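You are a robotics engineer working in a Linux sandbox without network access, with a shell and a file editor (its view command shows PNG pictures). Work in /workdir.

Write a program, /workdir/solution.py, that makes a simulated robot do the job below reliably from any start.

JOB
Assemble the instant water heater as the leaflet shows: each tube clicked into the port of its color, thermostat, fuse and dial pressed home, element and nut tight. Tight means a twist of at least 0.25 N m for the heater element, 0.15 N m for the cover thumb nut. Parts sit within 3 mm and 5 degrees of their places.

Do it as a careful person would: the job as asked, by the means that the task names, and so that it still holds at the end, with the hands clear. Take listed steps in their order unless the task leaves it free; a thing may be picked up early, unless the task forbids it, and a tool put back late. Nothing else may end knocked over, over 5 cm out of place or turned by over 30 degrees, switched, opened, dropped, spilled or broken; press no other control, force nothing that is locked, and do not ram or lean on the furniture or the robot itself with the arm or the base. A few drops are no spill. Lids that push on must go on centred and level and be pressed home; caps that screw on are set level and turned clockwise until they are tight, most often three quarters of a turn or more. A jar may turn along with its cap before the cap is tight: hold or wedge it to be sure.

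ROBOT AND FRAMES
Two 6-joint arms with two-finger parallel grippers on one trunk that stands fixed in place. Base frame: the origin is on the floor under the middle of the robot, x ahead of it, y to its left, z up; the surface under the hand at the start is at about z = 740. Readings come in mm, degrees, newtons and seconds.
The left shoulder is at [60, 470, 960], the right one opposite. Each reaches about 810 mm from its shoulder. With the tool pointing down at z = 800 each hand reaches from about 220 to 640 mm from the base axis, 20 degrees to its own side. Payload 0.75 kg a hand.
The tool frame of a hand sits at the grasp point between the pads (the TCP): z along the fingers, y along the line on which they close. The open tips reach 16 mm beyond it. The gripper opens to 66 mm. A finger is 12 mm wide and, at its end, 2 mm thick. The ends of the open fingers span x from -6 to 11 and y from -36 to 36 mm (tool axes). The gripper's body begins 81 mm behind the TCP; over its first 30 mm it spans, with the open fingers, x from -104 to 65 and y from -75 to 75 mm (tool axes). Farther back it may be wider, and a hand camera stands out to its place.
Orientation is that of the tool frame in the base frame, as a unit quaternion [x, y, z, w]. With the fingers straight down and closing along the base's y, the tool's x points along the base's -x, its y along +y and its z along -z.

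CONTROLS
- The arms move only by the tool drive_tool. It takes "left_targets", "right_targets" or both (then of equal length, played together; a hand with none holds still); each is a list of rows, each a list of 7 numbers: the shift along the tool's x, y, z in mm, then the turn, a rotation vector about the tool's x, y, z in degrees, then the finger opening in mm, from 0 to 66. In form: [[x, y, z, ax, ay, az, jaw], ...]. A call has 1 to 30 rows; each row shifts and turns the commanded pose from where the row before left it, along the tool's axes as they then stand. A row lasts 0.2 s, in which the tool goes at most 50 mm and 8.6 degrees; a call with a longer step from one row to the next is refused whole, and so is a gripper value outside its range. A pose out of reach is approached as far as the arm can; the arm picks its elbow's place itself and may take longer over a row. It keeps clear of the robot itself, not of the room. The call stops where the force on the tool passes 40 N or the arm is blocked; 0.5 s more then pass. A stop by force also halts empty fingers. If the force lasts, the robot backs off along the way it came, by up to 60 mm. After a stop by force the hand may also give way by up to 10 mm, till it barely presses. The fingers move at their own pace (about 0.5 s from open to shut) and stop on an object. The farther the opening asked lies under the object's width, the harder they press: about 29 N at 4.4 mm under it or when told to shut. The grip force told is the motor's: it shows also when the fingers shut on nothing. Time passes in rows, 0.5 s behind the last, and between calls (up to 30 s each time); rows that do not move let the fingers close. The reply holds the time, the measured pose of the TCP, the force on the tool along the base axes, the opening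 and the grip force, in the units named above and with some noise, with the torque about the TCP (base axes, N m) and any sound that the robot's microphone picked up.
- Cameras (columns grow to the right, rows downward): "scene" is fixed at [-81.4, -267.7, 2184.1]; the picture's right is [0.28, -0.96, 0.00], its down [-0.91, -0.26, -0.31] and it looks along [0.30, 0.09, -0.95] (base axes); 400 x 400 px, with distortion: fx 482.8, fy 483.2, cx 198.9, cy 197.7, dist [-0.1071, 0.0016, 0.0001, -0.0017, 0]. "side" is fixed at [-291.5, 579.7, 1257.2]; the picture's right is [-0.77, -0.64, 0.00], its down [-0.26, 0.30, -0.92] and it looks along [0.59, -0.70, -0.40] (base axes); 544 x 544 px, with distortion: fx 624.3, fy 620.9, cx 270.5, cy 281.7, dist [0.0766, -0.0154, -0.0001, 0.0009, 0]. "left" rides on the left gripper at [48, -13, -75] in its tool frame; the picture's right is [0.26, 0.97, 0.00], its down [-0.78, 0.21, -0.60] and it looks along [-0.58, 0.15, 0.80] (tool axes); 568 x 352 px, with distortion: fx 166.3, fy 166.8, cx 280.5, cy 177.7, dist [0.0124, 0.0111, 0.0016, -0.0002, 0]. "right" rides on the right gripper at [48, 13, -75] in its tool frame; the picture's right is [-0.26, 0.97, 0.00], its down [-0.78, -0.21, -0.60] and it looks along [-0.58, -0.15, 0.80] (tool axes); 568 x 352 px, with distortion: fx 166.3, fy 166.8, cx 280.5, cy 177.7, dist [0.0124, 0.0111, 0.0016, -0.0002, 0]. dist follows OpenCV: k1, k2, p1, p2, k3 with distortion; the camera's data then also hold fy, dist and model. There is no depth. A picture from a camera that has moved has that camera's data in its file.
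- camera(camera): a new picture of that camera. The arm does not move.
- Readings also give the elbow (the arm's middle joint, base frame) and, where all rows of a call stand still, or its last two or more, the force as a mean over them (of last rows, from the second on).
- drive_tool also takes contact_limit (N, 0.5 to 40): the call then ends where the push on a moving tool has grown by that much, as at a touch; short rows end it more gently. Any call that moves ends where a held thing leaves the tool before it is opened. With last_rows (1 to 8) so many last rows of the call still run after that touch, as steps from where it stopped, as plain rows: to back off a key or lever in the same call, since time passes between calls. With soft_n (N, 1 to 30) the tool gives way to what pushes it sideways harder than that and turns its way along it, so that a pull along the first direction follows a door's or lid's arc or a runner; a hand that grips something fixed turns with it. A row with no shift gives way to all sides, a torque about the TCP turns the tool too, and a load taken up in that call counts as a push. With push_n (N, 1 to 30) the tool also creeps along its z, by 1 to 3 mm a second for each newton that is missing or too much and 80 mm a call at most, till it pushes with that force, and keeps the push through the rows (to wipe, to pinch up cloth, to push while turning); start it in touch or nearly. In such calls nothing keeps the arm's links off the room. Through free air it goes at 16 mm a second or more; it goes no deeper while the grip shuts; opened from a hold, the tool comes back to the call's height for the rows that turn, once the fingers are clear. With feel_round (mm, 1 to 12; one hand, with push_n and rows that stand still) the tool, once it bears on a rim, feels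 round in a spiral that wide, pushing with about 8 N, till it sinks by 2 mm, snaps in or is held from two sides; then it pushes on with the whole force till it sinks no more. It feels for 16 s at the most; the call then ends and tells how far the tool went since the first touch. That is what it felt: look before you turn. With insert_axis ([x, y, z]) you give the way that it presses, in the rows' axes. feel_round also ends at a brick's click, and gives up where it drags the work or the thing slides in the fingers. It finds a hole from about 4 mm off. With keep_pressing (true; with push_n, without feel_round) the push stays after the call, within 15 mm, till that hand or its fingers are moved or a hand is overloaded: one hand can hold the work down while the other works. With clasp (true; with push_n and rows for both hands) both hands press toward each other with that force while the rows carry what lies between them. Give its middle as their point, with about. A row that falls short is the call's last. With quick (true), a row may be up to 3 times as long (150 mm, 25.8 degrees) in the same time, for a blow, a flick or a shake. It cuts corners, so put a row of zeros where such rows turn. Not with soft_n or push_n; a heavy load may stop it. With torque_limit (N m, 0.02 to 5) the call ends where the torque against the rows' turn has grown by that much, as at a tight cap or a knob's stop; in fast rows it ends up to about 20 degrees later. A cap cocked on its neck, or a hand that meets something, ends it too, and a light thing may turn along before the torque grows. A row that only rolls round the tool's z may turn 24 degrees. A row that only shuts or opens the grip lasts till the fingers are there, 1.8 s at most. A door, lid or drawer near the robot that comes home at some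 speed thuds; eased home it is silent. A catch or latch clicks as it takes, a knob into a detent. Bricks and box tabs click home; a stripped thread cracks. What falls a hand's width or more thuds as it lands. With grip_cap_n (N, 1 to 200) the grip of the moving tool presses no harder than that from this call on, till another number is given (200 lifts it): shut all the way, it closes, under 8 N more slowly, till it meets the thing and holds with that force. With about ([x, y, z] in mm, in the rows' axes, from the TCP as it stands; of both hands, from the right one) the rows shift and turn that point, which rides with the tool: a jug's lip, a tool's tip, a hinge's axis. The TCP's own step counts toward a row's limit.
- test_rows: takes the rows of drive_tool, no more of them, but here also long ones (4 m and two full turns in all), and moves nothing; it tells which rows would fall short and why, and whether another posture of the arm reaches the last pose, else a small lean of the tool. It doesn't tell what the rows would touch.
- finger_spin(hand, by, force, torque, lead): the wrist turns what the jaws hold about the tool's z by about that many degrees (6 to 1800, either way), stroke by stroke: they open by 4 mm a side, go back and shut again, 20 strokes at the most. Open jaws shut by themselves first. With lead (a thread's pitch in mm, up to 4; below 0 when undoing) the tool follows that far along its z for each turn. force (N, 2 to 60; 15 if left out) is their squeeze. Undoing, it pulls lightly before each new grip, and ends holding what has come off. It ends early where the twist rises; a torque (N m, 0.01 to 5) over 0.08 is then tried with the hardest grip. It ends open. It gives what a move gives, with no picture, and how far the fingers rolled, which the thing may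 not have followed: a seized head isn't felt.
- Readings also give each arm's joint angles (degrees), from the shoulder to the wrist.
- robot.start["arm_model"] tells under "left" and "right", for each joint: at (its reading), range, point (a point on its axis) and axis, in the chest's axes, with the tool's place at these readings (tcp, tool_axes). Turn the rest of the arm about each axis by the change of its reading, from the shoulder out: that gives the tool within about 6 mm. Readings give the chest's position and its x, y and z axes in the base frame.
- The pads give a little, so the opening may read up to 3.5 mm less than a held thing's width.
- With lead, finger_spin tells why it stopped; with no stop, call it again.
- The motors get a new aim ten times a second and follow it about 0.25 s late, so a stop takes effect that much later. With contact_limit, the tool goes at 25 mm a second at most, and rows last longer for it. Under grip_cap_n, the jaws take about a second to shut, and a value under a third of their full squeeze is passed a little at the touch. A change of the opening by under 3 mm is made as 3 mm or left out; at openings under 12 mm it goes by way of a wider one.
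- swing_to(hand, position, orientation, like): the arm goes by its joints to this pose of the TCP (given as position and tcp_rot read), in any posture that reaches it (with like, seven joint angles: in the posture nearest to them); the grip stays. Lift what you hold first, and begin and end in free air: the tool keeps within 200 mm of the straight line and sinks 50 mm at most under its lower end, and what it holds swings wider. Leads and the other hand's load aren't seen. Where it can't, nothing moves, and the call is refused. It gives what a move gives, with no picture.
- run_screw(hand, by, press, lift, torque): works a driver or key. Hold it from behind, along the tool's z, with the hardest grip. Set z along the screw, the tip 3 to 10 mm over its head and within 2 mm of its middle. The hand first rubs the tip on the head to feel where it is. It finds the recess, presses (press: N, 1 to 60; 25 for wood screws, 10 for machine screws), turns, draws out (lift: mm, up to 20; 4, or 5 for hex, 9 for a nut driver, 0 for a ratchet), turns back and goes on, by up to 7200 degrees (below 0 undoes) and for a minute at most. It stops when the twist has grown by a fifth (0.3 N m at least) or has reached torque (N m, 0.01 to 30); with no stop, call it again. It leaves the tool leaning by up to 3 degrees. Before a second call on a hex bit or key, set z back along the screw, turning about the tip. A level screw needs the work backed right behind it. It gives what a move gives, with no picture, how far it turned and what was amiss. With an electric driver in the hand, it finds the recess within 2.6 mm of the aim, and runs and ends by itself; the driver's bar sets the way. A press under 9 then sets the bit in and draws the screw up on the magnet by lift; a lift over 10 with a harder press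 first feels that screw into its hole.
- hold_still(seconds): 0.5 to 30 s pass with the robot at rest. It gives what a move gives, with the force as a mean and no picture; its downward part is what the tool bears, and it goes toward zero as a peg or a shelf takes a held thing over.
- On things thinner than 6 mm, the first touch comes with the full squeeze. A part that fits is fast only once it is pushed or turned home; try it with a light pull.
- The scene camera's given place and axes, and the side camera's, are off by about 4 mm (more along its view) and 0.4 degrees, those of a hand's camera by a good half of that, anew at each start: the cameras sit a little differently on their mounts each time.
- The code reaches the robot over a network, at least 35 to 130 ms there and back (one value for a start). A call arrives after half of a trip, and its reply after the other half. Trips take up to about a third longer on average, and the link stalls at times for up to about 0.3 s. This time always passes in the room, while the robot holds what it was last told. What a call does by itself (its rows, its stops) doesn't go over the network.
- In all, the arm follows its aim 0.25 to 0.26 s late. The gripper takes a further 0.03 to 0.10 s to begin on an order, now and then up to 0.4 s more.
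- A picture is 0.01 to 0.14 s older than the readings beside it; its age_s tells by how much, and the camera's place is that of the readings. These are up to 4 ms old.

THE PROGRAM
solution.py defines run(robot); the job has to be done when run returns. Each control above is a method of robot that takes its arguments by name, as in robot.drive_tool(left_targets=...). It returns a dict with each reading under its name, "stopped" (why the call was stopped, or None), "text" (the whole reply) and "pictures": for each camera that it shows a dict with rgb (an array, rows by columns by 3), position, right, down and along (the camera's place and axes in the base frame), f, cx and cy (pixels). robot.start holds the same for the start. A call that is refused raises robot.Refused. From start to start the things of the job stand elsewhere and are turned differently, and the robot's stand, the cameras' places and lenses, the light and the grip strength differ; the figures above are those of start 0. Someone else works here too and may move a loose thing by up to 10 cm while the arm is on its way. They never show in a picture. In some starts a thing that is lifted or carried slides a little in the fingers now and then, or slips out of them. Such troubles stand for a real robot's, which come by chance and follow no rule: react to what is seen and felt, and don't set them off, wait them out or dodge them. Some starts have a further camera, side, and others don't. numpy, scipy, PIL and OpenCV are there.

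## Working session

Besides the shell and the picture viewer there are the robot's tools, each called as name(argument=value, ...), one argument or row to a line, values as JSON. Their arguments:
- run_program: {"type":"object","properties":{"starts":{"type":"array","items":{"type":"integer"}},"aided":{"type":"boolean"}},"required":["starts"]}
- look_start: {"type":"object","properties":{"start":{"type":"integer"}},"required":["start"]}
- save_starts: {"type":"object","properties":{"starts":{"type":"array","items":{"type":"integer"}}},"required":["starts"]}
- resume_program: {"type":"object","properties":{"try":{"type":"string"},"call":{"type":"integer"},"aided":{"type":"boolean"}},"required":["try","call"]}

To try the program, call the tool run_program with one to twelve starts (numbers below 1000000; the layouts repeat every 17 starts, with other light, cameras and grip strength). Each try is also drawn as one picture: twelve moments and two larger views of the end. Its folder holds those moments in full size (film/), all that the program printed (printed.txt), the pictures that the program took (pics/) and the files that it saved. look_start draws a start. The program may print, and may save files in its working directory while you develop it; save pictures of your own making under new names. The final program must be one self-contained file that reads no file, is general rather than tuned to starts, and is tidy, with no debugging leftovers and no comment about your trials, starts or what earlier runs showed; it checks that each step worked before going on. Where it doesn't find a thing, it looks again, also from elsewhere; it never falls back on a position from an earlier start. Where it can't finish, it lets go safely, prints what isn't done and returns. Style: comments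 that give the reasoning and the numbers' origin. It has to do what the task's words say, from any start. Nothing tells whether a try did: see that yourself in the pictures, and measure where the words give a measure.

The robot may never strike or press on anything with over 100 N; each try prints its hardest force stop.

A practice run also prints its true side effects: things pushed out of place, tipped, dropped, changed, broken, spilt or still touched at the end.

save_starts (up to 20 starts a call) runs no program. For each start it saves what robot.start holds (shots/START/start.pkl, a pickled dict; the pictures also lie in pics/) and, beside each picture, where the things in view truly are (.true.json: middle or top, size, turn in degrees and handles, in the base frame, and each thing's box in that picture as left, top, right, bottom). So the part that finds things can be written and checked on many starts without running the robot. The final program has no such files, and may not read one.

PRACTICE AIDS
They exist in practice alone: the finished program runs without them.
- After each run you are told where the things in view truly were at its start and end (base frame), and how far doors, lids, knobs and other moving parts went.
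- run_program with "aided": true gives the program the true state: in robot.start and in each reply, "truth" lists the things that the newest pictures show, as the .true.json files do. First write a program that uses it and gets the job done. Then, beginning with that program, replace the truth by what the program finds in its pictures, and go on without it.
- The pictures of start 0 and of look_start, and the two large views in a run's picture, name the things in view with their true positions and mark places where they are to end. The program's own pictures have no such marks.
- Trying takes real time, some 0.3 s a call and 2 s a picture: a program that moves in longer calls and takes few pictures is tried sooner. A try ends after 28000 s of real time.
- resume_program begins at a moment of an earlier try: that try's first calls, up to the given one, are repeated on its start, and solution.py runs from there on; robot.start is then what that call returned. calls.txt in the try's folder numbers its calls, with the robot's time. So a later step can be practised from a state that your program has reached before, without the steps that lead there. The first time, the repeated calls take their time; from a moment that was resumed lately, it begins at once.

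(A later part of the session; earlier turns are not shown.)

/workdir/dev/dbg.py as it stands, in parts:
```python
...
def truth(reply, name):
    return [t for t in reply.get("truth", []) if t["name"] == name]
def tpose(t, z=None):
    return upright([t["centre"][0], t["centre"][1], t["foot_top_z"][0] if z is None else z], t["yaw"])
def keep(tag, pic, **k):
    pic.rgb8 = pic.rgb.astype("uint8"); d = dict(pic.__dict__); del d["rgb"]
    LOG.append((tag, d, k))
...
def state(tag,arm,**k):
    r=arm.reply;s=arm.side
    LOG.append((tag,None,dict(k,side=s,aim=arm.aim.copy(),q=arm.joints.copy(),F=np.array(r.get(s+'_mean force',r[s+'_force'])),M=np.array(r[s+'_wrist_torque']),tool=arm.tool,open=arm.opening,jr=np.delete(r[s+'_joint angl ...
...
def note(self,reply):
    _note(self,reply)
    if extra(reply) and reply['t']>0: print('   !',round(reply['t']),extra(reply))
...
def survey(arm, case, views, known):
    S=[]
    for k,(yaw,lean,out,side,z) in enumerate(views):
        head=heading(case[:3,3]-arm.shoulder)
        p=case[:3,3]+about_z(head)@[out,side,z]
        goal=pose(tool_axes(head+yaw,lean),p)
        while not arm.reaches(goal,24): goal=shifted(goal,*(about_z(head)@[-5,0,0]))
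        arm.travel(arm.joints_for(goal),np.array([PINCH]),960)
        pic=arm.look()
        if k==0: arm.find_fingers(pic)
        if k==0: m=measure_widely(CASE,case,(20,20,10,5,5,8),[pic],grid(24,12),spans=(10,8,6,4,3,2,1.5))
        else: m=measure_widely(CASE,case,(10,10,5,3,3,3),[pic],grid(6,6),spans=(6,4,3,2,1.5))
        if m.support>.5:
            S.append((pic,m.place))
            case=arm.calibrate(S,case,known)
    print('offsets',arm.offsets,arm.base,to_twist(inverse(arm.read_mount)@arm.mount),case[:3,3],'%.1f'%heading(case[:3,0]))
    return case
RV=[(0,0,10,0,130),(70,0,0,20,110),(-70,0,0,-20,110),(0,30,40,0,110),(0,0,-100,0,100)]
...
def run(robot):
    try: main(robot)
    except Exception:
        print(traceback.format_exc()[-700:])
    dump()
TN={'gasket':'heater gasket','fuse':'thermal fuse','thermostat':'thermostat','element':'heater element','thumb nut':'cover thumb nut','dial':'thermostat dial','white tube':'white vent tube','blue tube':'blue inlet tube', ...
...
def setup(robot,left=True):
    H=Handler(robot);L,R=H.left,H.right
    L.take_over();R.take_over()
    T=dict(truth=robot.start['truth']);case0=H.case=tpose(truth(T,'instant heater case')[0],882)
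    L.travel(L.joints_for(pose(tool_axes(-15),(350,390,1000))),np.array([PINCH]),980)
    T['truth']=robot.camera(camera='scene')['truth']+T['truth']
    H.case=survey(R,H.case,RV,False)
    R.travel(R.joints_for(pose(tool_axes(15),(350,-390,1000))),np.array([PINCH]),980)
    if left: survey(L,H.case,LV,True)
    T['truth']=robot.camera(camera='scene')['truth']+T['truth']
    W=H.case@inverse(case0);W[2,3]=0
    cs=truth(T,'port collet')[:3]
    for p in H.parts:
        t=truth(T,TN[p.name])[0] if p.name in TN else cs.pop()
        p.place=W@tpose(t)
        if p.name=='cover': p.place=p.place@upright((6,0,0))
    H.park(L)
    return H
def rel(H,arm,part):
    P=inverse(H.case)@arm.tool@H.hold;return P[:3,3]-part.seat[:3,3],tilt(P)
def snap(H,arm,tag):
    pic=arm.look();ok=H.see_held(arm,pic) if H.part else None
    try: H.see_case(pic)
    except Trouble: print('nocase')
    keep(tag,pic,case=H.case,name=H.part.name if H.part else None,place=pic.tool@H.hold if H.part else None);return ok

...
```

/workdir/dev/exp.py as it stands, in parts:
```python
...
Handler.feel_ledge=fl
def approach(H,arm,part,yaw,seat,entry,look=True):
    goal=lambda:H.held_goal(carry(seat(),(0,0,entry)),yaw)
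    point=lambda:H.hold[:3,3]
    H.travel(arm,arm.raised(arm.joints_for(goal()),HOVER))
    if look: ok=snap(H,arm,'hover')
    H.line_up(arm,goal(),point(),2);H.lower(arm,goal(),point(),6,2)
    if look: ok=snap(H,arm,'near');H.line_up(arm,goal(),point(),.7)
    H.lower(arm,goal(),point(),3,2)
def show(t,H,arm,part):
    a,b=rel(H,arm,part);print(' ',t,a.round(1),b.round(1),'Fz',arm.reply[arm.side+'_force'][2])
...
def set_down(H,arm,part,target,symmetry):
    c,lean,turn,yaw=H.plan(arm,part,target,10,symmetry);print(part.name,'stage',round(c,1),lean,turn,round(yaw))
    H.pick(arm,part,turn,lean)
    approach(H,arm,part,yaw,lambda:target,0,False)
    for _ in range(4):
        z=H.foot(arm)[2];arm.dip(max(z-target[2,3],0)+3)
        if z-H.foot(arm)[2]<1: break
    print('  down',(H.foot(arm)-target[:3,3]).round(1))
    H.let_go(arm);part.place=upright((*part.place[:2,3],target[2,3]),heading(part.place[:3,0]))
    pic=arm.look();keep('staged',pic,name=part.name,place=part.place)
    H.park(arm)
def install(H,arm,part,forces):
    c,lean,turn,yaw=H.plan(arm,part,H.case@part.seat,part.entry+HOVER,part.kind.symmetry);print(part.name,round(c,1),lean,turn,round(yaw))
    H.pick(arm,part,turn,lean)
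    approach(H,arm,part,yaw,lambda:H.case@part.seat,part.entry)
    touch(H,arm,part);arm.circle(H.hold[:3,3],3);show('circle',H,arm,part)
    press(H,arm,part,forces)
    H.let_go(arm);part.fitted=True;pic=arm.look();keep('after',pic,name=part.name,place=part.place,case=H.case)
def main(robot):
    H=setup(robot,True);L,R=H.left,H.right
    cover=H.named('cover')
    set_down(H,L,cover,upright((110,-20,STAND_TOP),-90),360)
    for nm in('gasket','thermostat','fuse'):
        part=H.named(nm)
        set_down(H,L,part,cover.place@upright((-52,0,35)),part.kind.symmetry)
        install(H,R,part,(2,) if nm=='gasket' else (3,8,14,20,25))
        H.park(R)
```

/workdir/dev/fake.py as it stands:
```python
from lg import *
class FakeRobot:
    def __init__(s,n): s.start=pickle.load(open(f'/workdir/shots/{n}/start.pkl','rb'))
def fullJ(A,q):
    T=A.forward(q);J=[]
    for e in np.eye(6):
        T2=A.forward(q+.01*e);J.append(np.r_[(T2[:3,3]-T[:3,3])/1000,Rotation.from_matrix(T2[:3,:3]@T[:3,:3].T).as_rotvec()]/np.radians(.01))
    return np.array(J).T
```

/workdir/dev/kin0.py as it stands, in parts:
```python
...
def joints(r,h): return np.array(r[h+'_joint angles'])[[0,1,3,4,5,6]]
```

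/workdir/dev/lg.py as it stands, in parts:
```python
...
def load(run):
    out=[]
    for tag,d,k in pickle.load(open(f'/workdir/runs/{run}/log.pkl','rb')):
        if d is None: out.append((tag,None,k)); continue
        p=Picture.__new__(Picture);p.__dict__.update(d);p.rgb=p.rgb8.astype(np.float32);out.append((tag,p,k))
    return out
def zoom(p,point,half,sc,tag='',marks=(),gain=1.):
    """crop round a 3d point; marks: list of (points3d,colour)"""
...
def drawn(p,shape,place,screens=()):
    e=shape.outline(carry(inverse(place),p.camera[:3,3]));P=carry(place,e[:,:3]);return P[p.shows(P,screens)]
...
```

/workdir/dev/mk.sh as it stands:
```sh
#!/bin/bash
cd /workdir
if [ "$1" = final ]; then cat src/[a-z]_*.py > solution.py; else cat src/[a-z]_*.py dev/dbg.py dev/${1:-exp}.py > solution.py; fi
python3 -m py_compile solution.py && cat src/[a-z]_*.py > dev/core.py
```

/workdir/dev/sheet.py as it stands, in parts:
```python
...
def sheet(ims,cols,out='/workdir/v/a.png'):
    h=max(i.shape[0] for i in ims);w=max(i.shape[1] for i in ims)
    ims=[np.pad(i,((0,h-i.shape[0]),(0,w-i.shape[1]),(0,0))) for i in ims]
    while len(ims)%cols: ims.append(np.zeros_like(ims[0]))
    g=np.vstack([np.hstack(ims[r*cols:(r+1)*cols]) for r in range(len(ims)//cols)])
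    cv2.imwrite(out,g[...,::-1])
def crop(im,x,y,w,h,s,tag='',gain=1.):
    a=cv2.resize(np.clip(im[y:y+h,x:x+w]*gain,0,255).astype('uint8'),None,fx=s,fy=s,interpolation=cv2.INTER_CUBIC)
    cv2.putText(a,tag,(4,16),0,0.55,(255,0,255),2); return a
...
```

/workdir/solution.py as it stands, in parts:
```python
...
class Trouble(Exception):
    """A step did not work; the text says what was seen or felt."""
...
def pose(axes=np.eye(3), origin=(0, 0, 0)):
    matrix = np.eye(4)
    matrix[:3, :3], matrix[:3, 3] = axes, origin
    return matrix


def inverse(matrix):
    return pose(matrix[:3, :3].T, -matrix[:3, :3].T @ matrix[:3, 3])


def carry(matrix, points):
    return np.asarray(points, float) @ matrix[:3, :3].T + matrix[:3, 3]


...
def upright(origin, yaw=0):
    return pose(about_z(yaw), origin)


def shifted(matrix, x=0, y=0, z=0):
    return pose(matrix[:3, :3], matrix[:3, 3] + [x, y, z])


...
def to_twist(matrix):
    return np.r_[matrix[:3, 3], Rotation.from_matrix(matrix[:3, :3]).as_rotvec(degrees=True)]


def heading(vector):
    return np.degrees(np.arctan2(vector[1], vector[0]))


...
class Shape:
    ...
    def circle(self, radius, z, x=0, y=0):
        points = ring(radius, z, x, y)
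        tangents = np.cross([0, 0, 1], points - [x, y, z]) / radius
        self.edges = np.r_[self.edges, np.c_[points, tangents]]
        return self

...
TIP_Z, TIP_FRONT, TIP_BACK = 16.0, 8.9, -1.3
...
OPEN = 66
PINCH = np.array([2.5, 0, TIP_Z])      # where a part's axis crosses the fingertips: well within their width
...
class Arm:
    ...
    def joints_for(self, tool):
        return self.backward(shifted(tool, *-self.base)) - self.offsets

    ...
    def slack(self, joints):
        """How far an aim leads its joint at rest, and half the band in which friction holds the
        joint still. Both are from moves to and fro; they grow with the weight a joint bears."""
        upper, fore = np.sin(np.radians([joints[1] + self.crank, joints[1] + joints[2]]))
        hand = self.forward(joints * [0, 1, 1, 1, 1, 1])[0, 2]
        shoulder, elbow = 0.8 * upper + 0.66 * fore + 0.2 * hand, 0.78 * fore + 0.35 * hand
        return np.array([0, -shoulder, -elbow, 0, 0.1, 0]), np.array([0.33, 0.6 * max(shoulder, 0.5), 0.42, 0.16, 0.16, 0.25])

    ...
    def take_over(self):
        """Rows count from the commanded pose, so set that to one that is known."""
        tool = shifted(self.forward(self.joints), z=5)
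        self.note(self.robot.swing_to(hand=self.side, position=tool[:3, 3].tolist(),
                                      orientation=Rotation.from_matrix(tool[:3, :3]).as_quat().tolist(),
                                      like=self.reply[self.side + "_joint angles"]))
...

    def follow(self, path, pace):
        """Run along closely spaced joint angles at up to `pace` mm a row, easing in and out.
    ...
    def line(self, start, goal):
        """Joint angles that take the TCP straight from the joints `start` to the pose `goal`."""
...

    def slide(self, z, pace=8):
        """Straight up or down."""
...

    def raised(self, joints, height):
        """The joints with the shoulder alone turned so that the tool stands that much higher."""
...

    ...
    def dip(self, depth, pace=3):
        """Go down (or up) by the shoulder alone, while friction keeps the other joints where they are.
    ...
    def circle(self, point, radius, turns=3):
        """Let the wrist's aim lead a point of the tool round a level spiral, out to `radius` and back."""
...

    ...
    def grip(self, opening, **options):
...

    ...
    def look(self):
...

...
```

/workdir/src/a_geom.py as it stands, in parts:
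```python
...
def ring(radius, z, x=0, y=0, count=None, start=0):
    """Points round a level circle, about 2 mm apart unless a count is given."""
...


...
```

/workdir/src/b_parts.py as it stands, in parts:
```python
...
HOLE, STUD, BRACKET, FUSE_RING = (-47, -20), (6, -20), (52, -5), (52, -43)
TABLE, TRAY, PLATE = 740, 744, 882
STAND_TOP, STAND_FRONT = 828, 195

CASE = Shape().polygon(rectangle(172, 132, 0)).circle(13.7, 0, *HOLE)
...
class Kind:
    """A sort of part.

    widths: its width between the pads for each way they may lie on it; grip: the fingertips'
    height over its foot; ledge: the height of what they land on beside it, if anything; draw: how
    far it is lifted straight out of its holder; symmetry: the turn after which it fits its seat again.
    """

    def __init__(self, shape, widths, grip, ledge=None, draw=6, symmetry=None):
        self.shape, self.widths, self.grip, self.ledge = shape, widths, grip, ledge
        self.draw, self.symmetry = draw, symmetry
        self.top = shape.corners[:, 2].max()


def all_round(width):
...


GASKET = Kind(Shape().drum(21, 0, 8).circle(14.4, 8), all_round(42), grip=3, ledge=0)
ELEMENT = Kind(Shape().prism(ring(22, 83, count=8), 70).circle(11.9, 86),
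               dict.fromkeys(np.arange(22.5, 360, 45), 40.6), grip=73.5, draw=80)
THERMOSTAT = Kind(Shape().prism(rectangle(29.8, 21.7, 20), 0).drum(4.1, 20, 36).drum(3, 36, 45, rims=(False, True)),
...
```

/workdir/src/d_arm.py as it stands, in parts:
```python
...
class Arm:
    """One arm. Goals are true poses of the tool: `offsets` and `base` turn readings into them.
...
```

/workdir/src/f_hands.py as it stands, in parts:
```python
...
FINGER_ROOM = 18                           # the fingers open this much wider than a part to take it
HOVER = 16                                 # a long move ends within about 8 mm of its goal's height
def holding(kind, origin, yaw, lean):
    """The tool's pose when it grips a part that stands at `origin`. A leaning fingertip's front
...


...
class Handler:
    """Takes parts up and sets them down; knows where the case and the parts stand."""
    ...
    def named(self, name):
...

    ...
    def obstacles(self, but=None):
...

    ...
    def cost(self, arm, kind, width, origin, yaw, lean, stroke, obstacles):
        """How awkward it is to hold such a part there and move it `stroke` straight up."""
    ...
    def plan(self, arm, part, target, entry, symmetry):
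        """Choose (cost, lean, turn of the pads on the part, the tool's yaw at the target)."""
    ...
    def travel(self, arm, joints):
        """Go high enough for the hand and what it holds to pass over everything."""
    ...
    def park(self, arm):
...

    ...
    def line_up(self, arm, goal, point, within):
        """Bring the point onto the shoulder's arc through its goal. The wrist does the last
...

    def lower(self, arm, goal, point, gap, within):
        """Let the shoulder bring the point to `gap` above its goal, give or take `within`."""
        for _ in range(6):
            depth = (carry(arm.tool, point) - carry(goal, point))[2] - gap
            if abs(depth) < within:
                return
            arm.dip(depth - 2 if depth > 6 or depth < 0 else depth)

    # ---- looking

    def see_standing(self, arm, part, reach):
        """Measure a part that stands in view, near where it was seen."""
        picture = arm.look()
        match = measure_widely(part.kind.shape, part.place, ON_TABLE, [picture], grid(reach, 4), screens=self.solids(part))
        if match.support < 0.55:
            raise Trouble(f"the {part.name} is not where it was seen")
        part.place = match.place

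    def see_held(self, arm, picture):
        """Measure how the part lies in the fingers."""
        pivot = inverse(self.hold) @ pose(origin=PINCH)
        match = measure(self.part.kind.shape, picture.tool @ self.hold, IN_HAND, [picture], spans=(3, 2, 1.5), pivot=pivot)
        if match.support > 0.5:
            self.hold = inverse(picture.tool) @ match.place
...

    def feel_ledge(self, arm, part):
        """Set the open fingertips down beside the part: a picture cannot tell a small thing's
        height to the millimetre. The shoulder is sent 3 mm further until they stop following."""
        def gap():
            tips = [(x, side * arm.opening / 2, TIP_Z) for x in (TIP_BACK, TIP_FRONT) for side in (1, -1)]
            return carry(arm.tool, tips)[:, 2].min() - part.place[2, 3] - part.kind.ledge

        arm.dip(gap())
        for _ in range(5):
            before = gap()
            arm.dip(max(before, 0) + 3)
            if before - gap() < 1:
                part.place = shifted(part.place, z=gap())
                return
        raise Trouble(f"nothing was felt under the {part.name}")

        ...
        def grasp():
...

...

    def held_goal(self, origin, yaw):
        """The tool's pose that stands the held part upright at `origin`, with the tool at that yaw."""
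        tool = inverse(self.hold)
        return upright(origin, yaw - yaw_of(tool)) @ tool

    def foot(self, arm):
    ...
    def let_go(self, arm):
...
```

View /workdir/runs/014_start12/film.png

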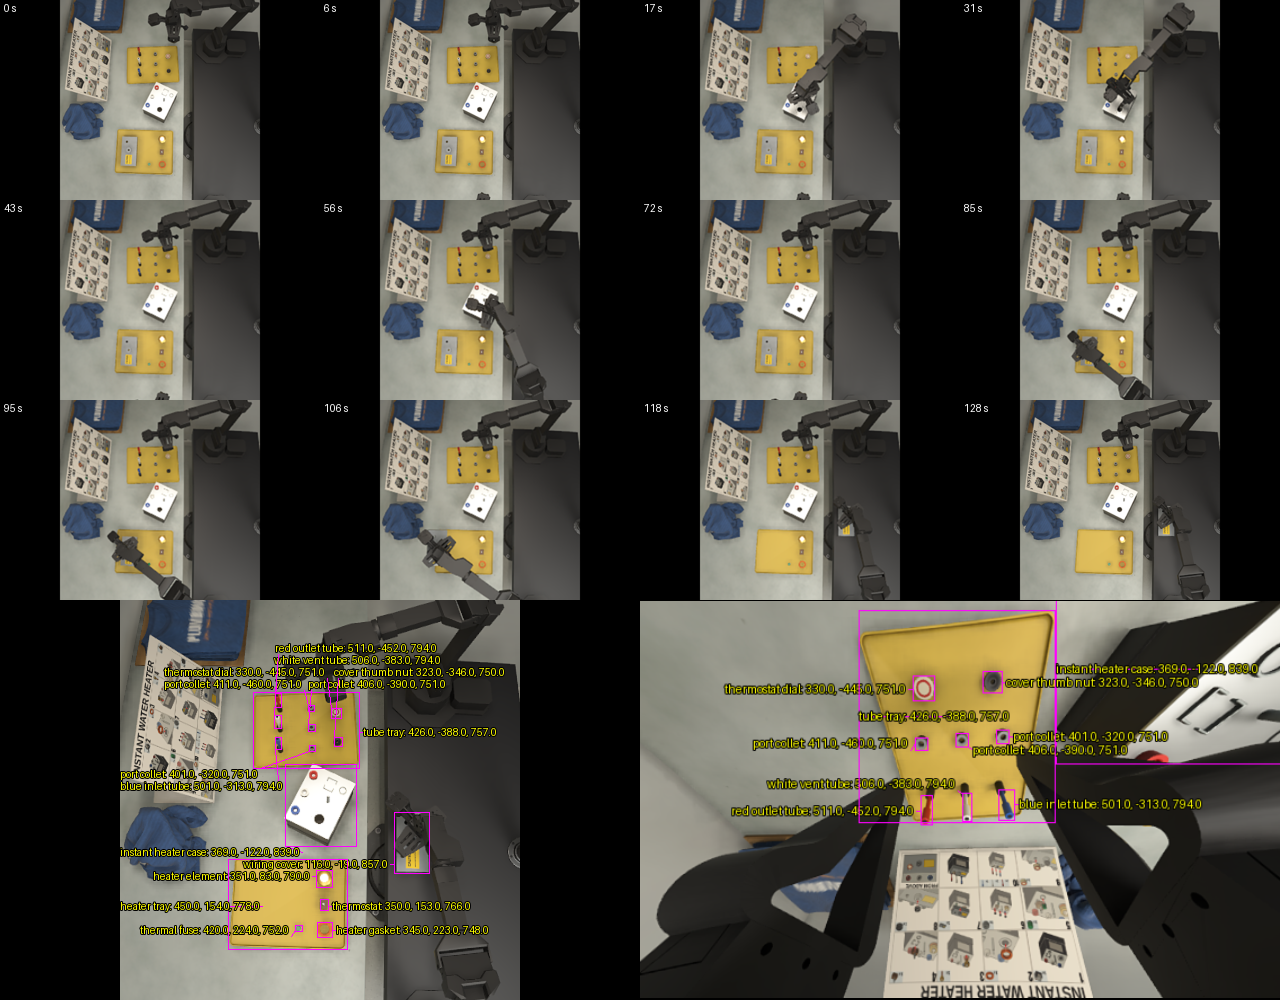

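```bash
cd /workdir && python3 - <<'E'
s=open('src/b_parts.py').read()
s=s.replace("STAND_TOP, STAND_FRONT = 828, 195","STAND_TOP, STAND_FRONT = 833, 195")
open('src/b_parts.py','w').write(s)
s=open('src/f_hands.py').read()
a=s.index('    def lower(self');b=s.index('    # ---- looking')
s=s[:a]+'''    def lower(self, arm, goal, point, gap, within):
        """Let the shoulder bring the point to `gap` above its goal, give or take `within`."""
        owed = 0
        for _ in range(6):
            before = carry(arm.tool, point)[2]
            depth = before - carry(goal, point)[2] - gap
            if abs(depth) < within or owed > 8:
                return
            step = depth - 2 if depth > 6 or depth < 0 else depth
            arm.dip(step)
            owed = max(0, owed + step - before + carry(arm.tool, point)[2])

    def touch_down(self, arm, height):
        """Go down till something stops the hand; `height()` tells how far off that should be."""
        arm.dip(max(height() - 2, 3))
        for _ in range(7):
            before = height()
            arm.dip(3.5)
            if before - height() < 1:
                return height()
        raise Trouble("nothing was felt under the hand")

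'''+s[b:]
a=s.index('    def feel_ledge(self');b=s.index('    def held_goal')
s=s[:a]+'''    def grasp(self, arm, part, turn, lean, pinch=PINCH, feel=True):
        """Shut the fingers on a part, with its axis through the point `pinch` of the tool."""
        kind, width = part.kind, part.kind.widths[turn]
        yaw, round_part = heading(part.place[:3, 0]) + turn, len(kind.widths) > 8 and not kind.symmetry

        def goal():
            tool = holding(kind, part.place[:3, 3], yaw if round_part else heading(part.place[:3, 0]) + turn, lean)
            return tool @ pose(origin=PINCH - pinch)

        def over_ledge():
            tips = [(x, side * arm.opening / 2, TIP_Z) for x in (TIP_BACK, TIP_FRONT) for side in (1, -1)]
            return carry(arm.tool, tips)[:, 2].min() - part.place[2, 3] - kind.ledge

        # The fingers come down beside the part only once it has been seen from just above.
        arm.jaw = min(OPEN, width + FINGER_ROOM)
        self.travel(arm, arm.raised(arm.joints_for(goal()), kind.top - kind.grip + 22))
        self.see_standing(arm, part, 8)
        self.line_up(arm, goal(), pinch, 2)
        if feel and kind.ledge is not None:
            # A picture cannot tell a small thing's height to the millimetre; a touch beside it can.
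            part.place = shifted(part.place, z=self.touch_down(arm, over_ledge))
        self.lower(arm, goal(), pinch, 4, 2.5)
        self.see_standing(arm, part, 0)
        self.line_up(arm, goal(), pinch, 1.2)
        self.lower(arm, goal(), pinch, 0, 1)
        arm.grip(0)
        if not width - 4.5 < arm.opening < width + 1.5:
            raise Trouble(f"the fingers shut to {arm.opening:.0f} mm on the {part.name}")
        self.part, self.hold = part, inverse(arm.tool) @ part.place
        self.hold[1, 3] -= carry(self.hold, (0, 0, kind.grip))[1]

    def pick(self, arm, part, turn, lean):
        self.grasp(arm, part, turn, lean)
        arm.slide(part.kind.draw + 4)

'''+s[b:]
open('src/f_hands.py','w').write(s)

s=open('dev/exp.py').read()
s=s[s.index('def approach'):]
s='''_td=Handler.touch_down
def td(self,arm,h):
    z=_td(self,arm,h);print('  touch_down',arm.side,'%.1f'%z);return z
Handler.touch_down=td
'''+s
a=s.index("    approach(H,arm,part,yaw,lambda:target,0,False)");b=s.index("    H.let_go(arm);part.place=upright")
s=s[:a]+'''    approach(H,arm,part,yaw,lambda:target,4,False)
    H.touch_down(arm,lambda:H.foot(arm)[2]-target[2,3])
'''+s[b:]
s=s[:s.index('def main')]+'''def element(H):
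    part=H.named('element');R=H.right
    (c,lean,turn,yaw),arm=min([(H.plan(a,part,H.case@part.seat,part.entry+HOVER,None),a) for a in(H.left,H.right)],key=lambda x:x[0][0])
    print('element',arm.side,round(c,1),lean,turn,round(yaw))
    H.pick(arm,part,turn,lean)
    approach(H,arm,part,yaw,lambda:H.case@part.seat,part.entry);show('above',H,arm,part)
    for h in(50,30,14):
        arm.follow(arm.line(arm.joints,H.held_goal(carry(H.case@part.seat,(0,0,h)),yaw)),6);snap(H,arm,'in');show('in',H,arm,part)
    H.touch_down(arm,lambda:rel(H,arm,part)[0][2]-5);show('down',H,arm,part)
    arm.circle(np.array(PINCH),3);arm.dip(3);snap(H,arm,'rest');show('rest',H,arm,part)
    H.let_go(arm);part.place=upright(part.place[:3,3],heading(part.place[:3,0]));part.fitted=True
    if arm is not R: H.park(arm)
    spin(H,part,.4,1.5)
def spin(H,part,torque,lead):
    R=H.right;kind=part.kind
    c,lean,turn=min((lean+H.cost(R,kind,w,part.place[:3,3],heading(part.place[:3,0])+t,lean,10,H.obstacles(part)),lean,t) for lean in range(0,20,2) for t,w in kind.widths.items())
    H.grasp(R,part,turn,lean,np.array([.5,0,16]),False);print(' grasp',round(c,1),lean,R.joints.round(0));show('spin0',H,R,part)
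    for k in range(3):
        R.note(H.robot.finger_spin(hand='right',by=360,force=25,torque=torque,lead=lead));R.aim=R.joints+R.slack(R.joints)[0];R.jaw=R.opening
        state('spin',R);print('  z %.1f'%carry(R.tool,PINCH)[2],R.joints.round(1),R.opening)
        keep('spin',R.look(),name=part.name,place=part.place,case=H.case)
    H.part=None;R.grip(60);R.slide(30);R.take_over()
def main(robot):
    H=setup(robot,True);L,R=H.left,H.right
    cover=H.named('cover')
    set_down(H,L,cover,upright((110,-20,STAND_TOP),-90),360)
    for nm in('gasket','thermostat','fuse'):
        part=H.named(nm)
        set_down(H,L,part,cover.place@upright((-52,0,35)),part.kind.symmetry)
        install(H,R,part,(2,) if nm=='gasket' else (3,8,14,20,25))
        H.park(R)
        if nm=='gasket': element(H);H.park(R)
'''
open('dev/exp.py','w').write(s)
s=open('dev/dbg.py').read()
s=s.replace("print(traceback.format_exc()[-700:])","print(''.join(l[-60:]+';' for l in traceback.format_exc().split('\\n') if 'File' in l and ' in g' not in l).replace('  File \"solution.py\", line',''),traceback.format_exc().split('\\n')[-2][:150])")
s=s.replace("    print('offsets',arm.offsets,arm.base,to_twist(inverse(arm.read_mount)@arm.mount),case[:3,3],'%.1f'%heading(case[:3,0]))\n","")
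open('dev/dbg.py','w').write(s)
E
dev/mk.sh exp
```

```text
(no output)
```

run_program(
  starts=[12,7],
  aided=true,
)

```text
start 12: the program ran to its end; ended at 79 s after 36 calls; force stops 0; side effects: none; picture: runs/015_start12/film.png
truly, at the start (base frame, mm): instant heater case middle [369.0, -122.0, 839.0], turned -114.0 degrees; heater gasket middle [345.0, 223.0, 748.0], turned -89.0 degrees; port collet middle [401.0, -320.0, 751.0], turned -86.0 degrees; port collet middle [406.0, -390.0, 751.0], turned -86.0 degrees; port collet middle [411.0, -460.0, 751.0], turned -86.0 degrees; wiring cover middle [535.0, 155.0, 768.0], turned -89.0 degrees; heater element middle [351.0, 83.0, 790.0], turned -89.0 degrees; thermostat middle [350.0, 153.0, 766.0], turned -89.0 degrees; thermal fuse middle [420.0, 224.0, 752.0], turned -89.0 degrees; cover thumb nut middle [323.0, -346.0, 750.0], turned -86.0 degrees; thermostat dial middle [330.0, -445.0, 751.0], turned -86.0 degrees; blue inlet tube middle [501.0, -313.0, 794.0], turned -86.0 degrees; white vent tube middle [506.0, -383.0, 794.0], turned -86.0 degrees; red outlet tube middle [511.0, -452.0, 794.0], turned -86.0 degrees; tube tray middle [426.0, -388.0, 757.0], turned -86.0 degrees; heater tray middle [450.0, 154.0, 778.0], turned -89.0 degrees
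truly, at the end (base frame, mm): instant heater case middle [369.0, -122.0, 839.0], turned -114.0 degrees; heater gasket middle [345.0, 223.0, 748.0], turned -89.0 degrees; port collet middle [401.0, -320.0, 751.0], turned -86.0 degrees; port collet middle [406.0, -390.0, 751.0], turned -86.0 degrees; port collet middle [411.0, -460.0, 751.0], turned -86.0 degrees; wiring cover middle [469.0, 127.0, 768.0], turned -85.0 degrees; heater element middle [351.0, 83.0, 790.0], turned -89.0 degrees; thermostat middle [350.0, 153.0, 766.0], turned -89.0 degrees; thermal fuse middle [420.0, 224.0, 752.0], turned -89.0 degrees; cover thumb nut middle [323.0, -346.0, 750.0], turned -86.0 degrees; thermostat dial middle [330.0, -445.0, 751.0], turned -86.0 degrees; blue inlet tube middle [501.0, -313.0, 794.0], turned -86.0 degrees; white vent tube middle [506.0, -383.0, 794.0], turned -86.0 degrees; red outlet tube middle [511.0, -452.0, 794.0], turned -86.0 degrees; heater tray middle [450.0, 154.0, 778.0], turned -89.0 degrees; tube tray middle [426.0, -388.0, 757.0], turned -86.0 degrees
cover stage 1.9 0 45 -45
 933, in run; 1043, in main; 1005, in set_down; 863, in pick; 804, in see_standing; <run_path>.Trouble: the cover is not where it was seen

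start 7: the program ran to its end; ended at 157 s after 76 calls; force stops 0; side effects: inst gasket is still touched; inst cover is still touched; picture: runs/015_start7/film.png
truly, at the start (base frame, mm): instant heater case middle [453.0, -33.0, 839.0], turned -17.0 degrees; heater gasket middle [326.0, 286.0, 748.0], turned -89.0 degrees; port collet middle [408.0, -298.0, 751.0], turned -85.0 degrees; port collet middle [415.0, -368.0, 751.0], turned -85.0 degrees; port collet middle [421.0, -438.0, 751.0], turned -85.0 degrees; wiring cover middle [517.0, 219.0, 768.0], turned -89.0 degrees; heater element middle [332.0, 146.0, 790.0], turned -89.0 degrees; thermostat middle [332.0, 216.0, 766.0], turned -89.0 degrees; thermal fuse middle [401.0, 287.0, 752.0], turned -89.0 degrees; cover thumb nut middle [330.0, -326.0, 750.0], turned -85.0 degrees; thermostat dial middle [340.0, -425.0, 751.0], turned -85.0 degrees; blue inlet tube middle [508.0, -289.0, 794.0], turned -85.0 degrees; white vent tube middle [514.0, -359.0, 794.0], turned -85.0 degrees; red outlet tube middle [521.0, -428.0, 794.0], turned -85.0 degrees; tube tray middle [435.0, -366.0, 757.0], turned -85.0 degrees; heater tray middle [432.0, 218.0, 778.0], turned -89.0 degrees
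truly, at the end (base frame, mm): instant heater case middle [453.0, -33.0, 839.0], turned -17.0 degrees; heater gasket middle [324.0, 286.0, 748.0], turned -88.0 degrees; port collet middle [408.0, -298.0, 751.0], turned -85.0 degrees; port collet middle [415.0, -368.0, 751.0], turned -85.0 degrees; port collet middle [421.0, -438.0, 751.0], turned -85.0 degrees; wiring cover middle [121.0, -16.0, 857.0], turned -92.0 degrees; heater element middle [332.0, 146.0, 790.0], turned -89.0 degrees; thermostat middle [332.0, 216.0, 766.0], turned -89.0 degrees; thermal fuse middle [401.0, 287.0, 752.0], turned -89.0 degrees; cover thumb nut middle [330.0, -326.0, 750.0], turned -85.0 degrees; thermostat dial middle [340.0, -425.0, 751.0], turned -85.0 degrees; blue inlet tube middle [508.0, -289.0, 794.0], turned -85.0 degrees; white vent tube middle [514.0, -359.0, 794.0], turned -85.0 degrees; red outlet tube middle [521.0, -428.0, 794.0], turned -85.0 degrees; heater tray middle [432.0, 217.0, 778.0], turned -89.0 degrees; tube tray middle [435.0, -366.0, 757.0], turned -85.0 degrees
cover stage 1.3 0 30 -60
  touch_down left 1.6
  touch_down left 3.4
gasket stage 0.5 0 45 -90
  touch_down left 0.7
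 933, in run; 1046, in main; 1005, in set_down; 863, in pick; <run_path>.Trouble: the fingers shut to 21 mm on the gasket
```

```bash
cd /workdir && python3 - <<'E'
s=open('src/b_parts.py').read()
s=s.replace("far it is lifted straight out of its holder; symmetry: the turn after which it fits its seat again.","far it is lifted straight out of its holder; symmetry: the turn after which it fits its seat\n    again; squeeze: the opening that holds a soft part without squashing it.")
s=s.replace("draw=6, symmetry=None):","draw=6, symmetry=None, squeeze=0):").replace("self.draw, self.symmetry = draw, symmetry","self.draw, self.symmetry, self.squeeze = draw, symmetry, squeeze")
s=s.replace("all_round(42), grip=3, ledge=0)","all_round(42), grip=2.5, ledge=0, squeeze=37)")
open('src/b_parts.py','w').write(s)
s=open('src/f_hands.py').read()
s=s.replace('''        arm.grip(0)
        if not width - 4.5''','''        arm.grip(kind.squeeze)
        if not width - 5.5''')
open('src/f_hands.py','w').write(s)
s=open('dev/dbg.py').read()
s=s.replace("    H.park(L)\n    return H","""    H.park(L);H.W=W
    return H
_ss=Handler.see_standing
def ss(self,arm,part,reach):
    try: _ss(self,arm,part,reach)
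    except Trouble as e:
        keep('lost',arm.look(),name=part.name,place=part.place);raise
Handler.see_standing=ss
_gr=Handler.grasp
def gr(self,arm,part,*a):
    try: _gr(self,arm,part,*a)
    except Trouble as e:
        print('  retry:',e);arm.grip(60);arm.slide(30)
        ts=truth(self.robot.camera(camera=arm.side),TN.get(part.name,'port collet'))
        t=min(ts,key=lambda t:np.linalg.norm(t['centre']-part.place[:3,3]))
        part.place=self.W@tpose(t)@upright((6*(part.name=='cover'),0,0));_gr(self,arm,part,*a)
    print('  grip %.1f %.1f'%(arm.opening,arm.reply[arm.side+'_gripper_force']))
Handler.grasp=gr""")
open('dev/dbg.py','w').write(s)
E
dev/mk.sh exp
```

```text
(no output)
```

run_program(
  starts=[12,7],
  aided=true,
)

```text
start 12: the program ran to its end; ended at 289 s after 162 calls; force stops 0; side effects: inst heater is still touched; inst cover is still touched; picture: runs/016_start12/film.png
truly, at the start (base frame, mm): instant heater case middle [369.0, -122.0, 839.0], turned -114.0 degrees; heater gasket middle [345.0, 223.0, 748.0], turned -89.0 degrees; port collet middle [401.0, -320.0, 751.0], turned -86.0 degrees; port collet middle [406.0, -390.0, 751.0], turned -86.0 degrees; port collet middle [411.0, -460.0, 751.0], turned -86.0 degrees; wiring cover middle [535.0, 155.0, 768.0], turned -89.0 degrees; heater element middle [351.0, 83.0, 790.0], turned -89.0 degrees; thermostat middle [350.0, 153.0, 766.0], turned -89.0 degrees; thermal fuse middle [420.0, 224.0, 752.0], turned -89.0 degrees; cover thumb nut middle [323.0, -346.0, 750.0], turned -86.0 degrees; thermostat dial middle [330.0, -445.0, 751.0], turned -86.0 degrees; blue inlet tube middle [501.0, -313.0, 794.0], turned -86.0 degrees; white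 vent tube middle [506.0, -383.0, 794.0], turned -86.0 degrees; red outlet tube middle [511.0, -452.0, 794.0], turned -86.0 degrees; tube tray middle [426.0, -388.0, 757.0], turned -86.0 degrees; heater tray middle [450.0, 154.0, 778.0], turned -89.0 degrees
truly, at the end (base frame, mm): instant heater case middle [369.0, -122.0, 839.0], turned -114.0 degrees; heater gasket middle [370.0, -72.0, 883.0], turned -162.0 degrees; port collet middle [401.0, -320.0, 751.0], turned -86.0 degrees; port collet middle [406.0, -390.0, 751.0], turned -86.0 degrees; port collet middle [411.0, -460.0, 751.0], turned -86.0 degrees; wiring cover middle [115.0, -15.0, 857.0], turned -90.0 degrees; heater element middle [352.0, 84.0, 790.0], turned -89.0 degrees; thermostat middle [350.0, 153.0, 766.0], turned -89.0 degrees; thermal fuse middle [420.0, 224.0, 752.0], turned -89.0 degrees; cover thumb nut middle [323.0, -346.0, 750.0], turned -86.0 degrees; thermostat dial middle [330.0, -445.0, 751.0], turned -86.0 degrees; blue inlet tube middle [501.0, -313.0, 794.0], turned -86.0 degrees; white vent tube middle [506.0, -383.0, 794.0], turned -86.0 degrees; red outlet tube middle [511.0, -452.0, 794.0], turned -86.0 degrees; heater tray middle [450.0, 154.0, 778.0], turned -89.0 degrees
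cover stage 1.9 0 45 -45
  touch_down left 0.7
  grip 28.9 33.2
  touch_down left 4.2
gasket stage 1.1 0 45 -75
  touch_down left 0.2
  grip 37.2 1.5
  touch_down left 0.9
gasket 0.9 0 210 52
  touch_down right -0.6
  grip 37.0 1.2
  touch [-0.7  0.1 -1.1] [ 0.5 -0. ] Fz 2.2
  circle [ 0.1 -0.5 -2. ] [ 0.4 -0.4] Fz 1.7
  push2 [-0.1 -0.  -3. ] [ 0.5 -0.3] Fz 3.5
  seen [ 0.1  0.1 -2.8] [ 0.6 -0.3] Fz 3.5
element right 8.2 15 157.5 51
  retry: the fingers shut to 43 mm on the element
 934, in run; 1066, in main; 1039, in element; 864, in pick; <run_path>.Trouble: the fingers shut to 43 mm on the element

start 7: the program ran to its end; ended at 341 s after 186 calls; force stops 0; side effects: inst heater is still touched; inst cover is still touched; picture: runs/016_start7/film.png
truly, at the start (base frame, mm): instant heater case middle [453.0, -33.0, 839.0], turned -17.0 degrees; heater gasket middle [326.0, 286.0, 748.0], turned -89.0 degrees; port collet middle [408.0, -298.0, 751.0], turned -85.0 degrees; port collet middle [415.0, -368.0, 751.0], turned -85.0 degrees; port collet middle [421.0, -438.0, 751.0], turned -85.0 degrees; wiring cover middle [517.0, 219.0, 768.0], turned -89.0 degrees; heater element middle [332.0, 146.0, 790.0], turned -89.0 degrees; thermostat middle [332.0, 216.0, 766.0], turned -89.0 degrees; thermal fuse middle [401.0, 287.0, 752.0], turned -89.0 degrees; cover thumb nut middle [330.0, -326.0, 750.0], turned -85.0 degrees; thermostat dial middle [340.0, -425.0, 751.0], turned -85.0 degrees; blue inlet tube middle [508.0, -289.0, 794.0], turned -85.0 degrees; white vent tube middle [514.0, -359.0, 794.0], turned -85.0 degrees; red outlet tube middle [521.0, -428.0, 794.0], turned -85.0 degrees; tube tray middle [435.0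, -366.0, 757.0], turned -85.0 degrees; heater tray middle [432.0, 218.0, 778.0], turned -89.0 degrees
truly, at the end (base frame, mm): instant heater case middle [453.0, -33.0, 839.0], turned -17.0 degrees; heater gasket middle [403.0, -39.0, 884.0], turned 164.0 degrees; port collet middle [408.0, -298.0, 751.0], turned -85.0 degrees; port collet middle [415.0, -368.0, 751.0], turned -85.0 degrees; port collet middle [421.0, -438.0, 751.0], turned -85.0 degrees; wiring cover middle [119.0, -16.0, 857.0], turned -91.0 degrees; heater element middle [332.0, 146.0, 790.0], turned -89.0 degrees; thermostat middle [332.0, 216.0, 766.0], turned -89.0 degrees; thermal fuse middle [401.0, 287.0, 752.0], turned -89.0 degrees; cover thumb nut middle [330.0, -326.0, 750.0], turned -85.0 degrees; thermostat dial middle [340.0, -425.0, 751.0], turned -85.0 degrees; blue inlet tube middle [508.0, -289.0, 794.0], turned -85.0 degrees; white vent tube middle [514.0, -359.0, 794.0], turned -85.0 degrees; red outlet tube middle [521.0, -428.0, 794.0], turned -85.0 degrees; heater tray middle [432.0, 217.0, 778.0], turned -89.0 degrees; tube tray middle [435.0, -366.0, 757.0], turned -85.0 degrees
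cover stage 1.3 0 30 -60
  retry: the cover is not where it was seen
  touch_down left 1.9
  grip 28.8 29.7
  touch_down left 3.7
gasket stage 0.5 0 45 -90
  touch_down left 0.6
  grip 37.0 0.7
  touch_down left 1.2
gasket 1.3 0 225 29
  touch_down right 2.5
  retry: the fingers shut to 36 mm on the gasket
  touch_down right 2.5
  grip 37.0 1.4
  touch [ 1.2  0.5 -0.9] [ 1.4 -0.3] Fz 0.3
  circle [ 1.4  0.9 -2.5] [ 1.3 -0.1] Fz -1.0
  push2 [ 1.4  0.8 -2.6] [ 1.  -0.1] Fz 1.4
  seen [ 1.1  0.6 -2.7] [ 1.1 -0.2] Fz 1.4
element left 11.1 18 22.5 299
  retry: the fingers shut to 43 mm on the element
 934, in run; 1066, in main; 1039, in element; 864, in pick; <run_path>.Trouble: the fingers shut to 43 mm on the element
```

```bash
cd /workdir/dev && python3 - <<'E'
from fake import *
import glob
ims=[]
for run in('016_start12','016_start7'):
    fs=sorted(glob.glob(f'/workdir/runs/{run}/pics/*t.png'))
    for f in fs[-5:-3]+fs[-1:]:
        im=cv2.imread(f)[...,::-1];ims.append(crop(im,200,90,170,170,2.3,f[-14:],1.3))
    L=load(run)
    for tag,p,k in L:
        if tag=='after': ims.append(zoom(p,k['place'][:3,3],60,3.2,'after',[(drawn(p,CASE,k['case']),(255,0,255))]))
sheet(ims,4)
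E
```

```text
(no output)
```

View /workdir/v/a.png

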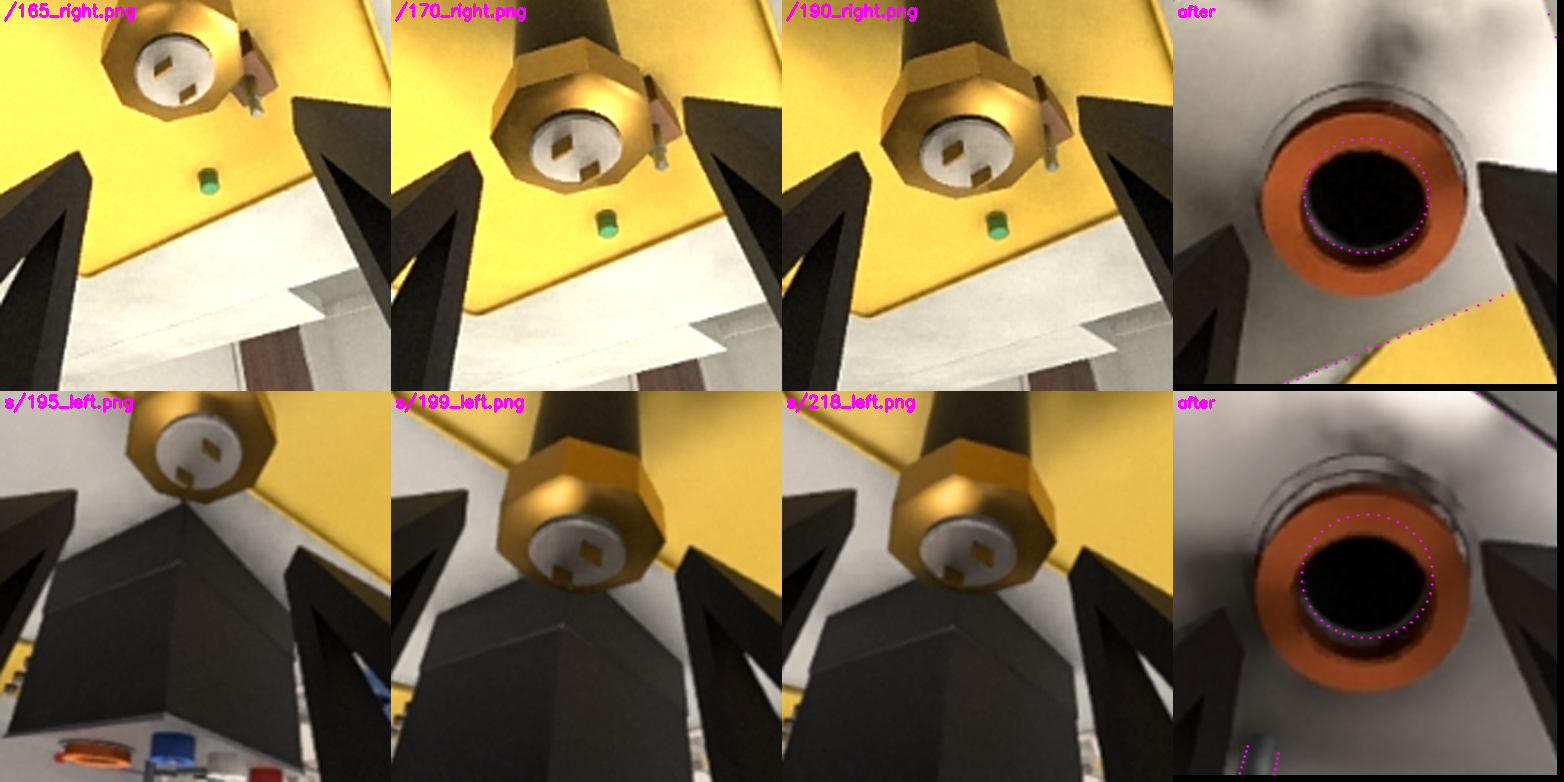

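```bash
cd /workdir && python3 - <<'E'
s=open('src/b_parts.py').read()
s=s.replace("ring(22, 83, count=8)","ring(22, 83, count=8, start=22.5)").replace("dict.fromkeys(np.arange(22.5, 360, 45), 40.6)","dict.fromkeys(range(0, 360, 45), 40.6)")
s=s.replace("740, 744, 882","740, 744, 880")
open('src/b_parts.py','w').write(s)
s=open('src/f_hands.py').read()
s=s.replace("if not width - 5.5 < arm.opening < width + 1.5:","if not (kind.squeeze or width) - 4 < arm.opening < width + 1.5:")
open('src/f_hands.py','w').write(s)
s=open('dev/dbg.py').read()
s=s.replace("[0],882)","[0],PLATE)")
s=s.replace("""    except Trouble as e:
        keep('lost',arm.look(),name=part.name,place=part.place);raise
""","""    except Trouble as e:
        keep('lost',arm.pic,name=part.name,place=part.place);raise
    keep('standing',arm.pic,name=part.name,place=part.place)
_look=Arm.look
def look(self):
    self.pic=_look(self);return self.pic
Arm.look=look
""")
open('dev/dbg.py','w').write(s)
E
dev/mk.sh exp
```

```text
(no output)
```

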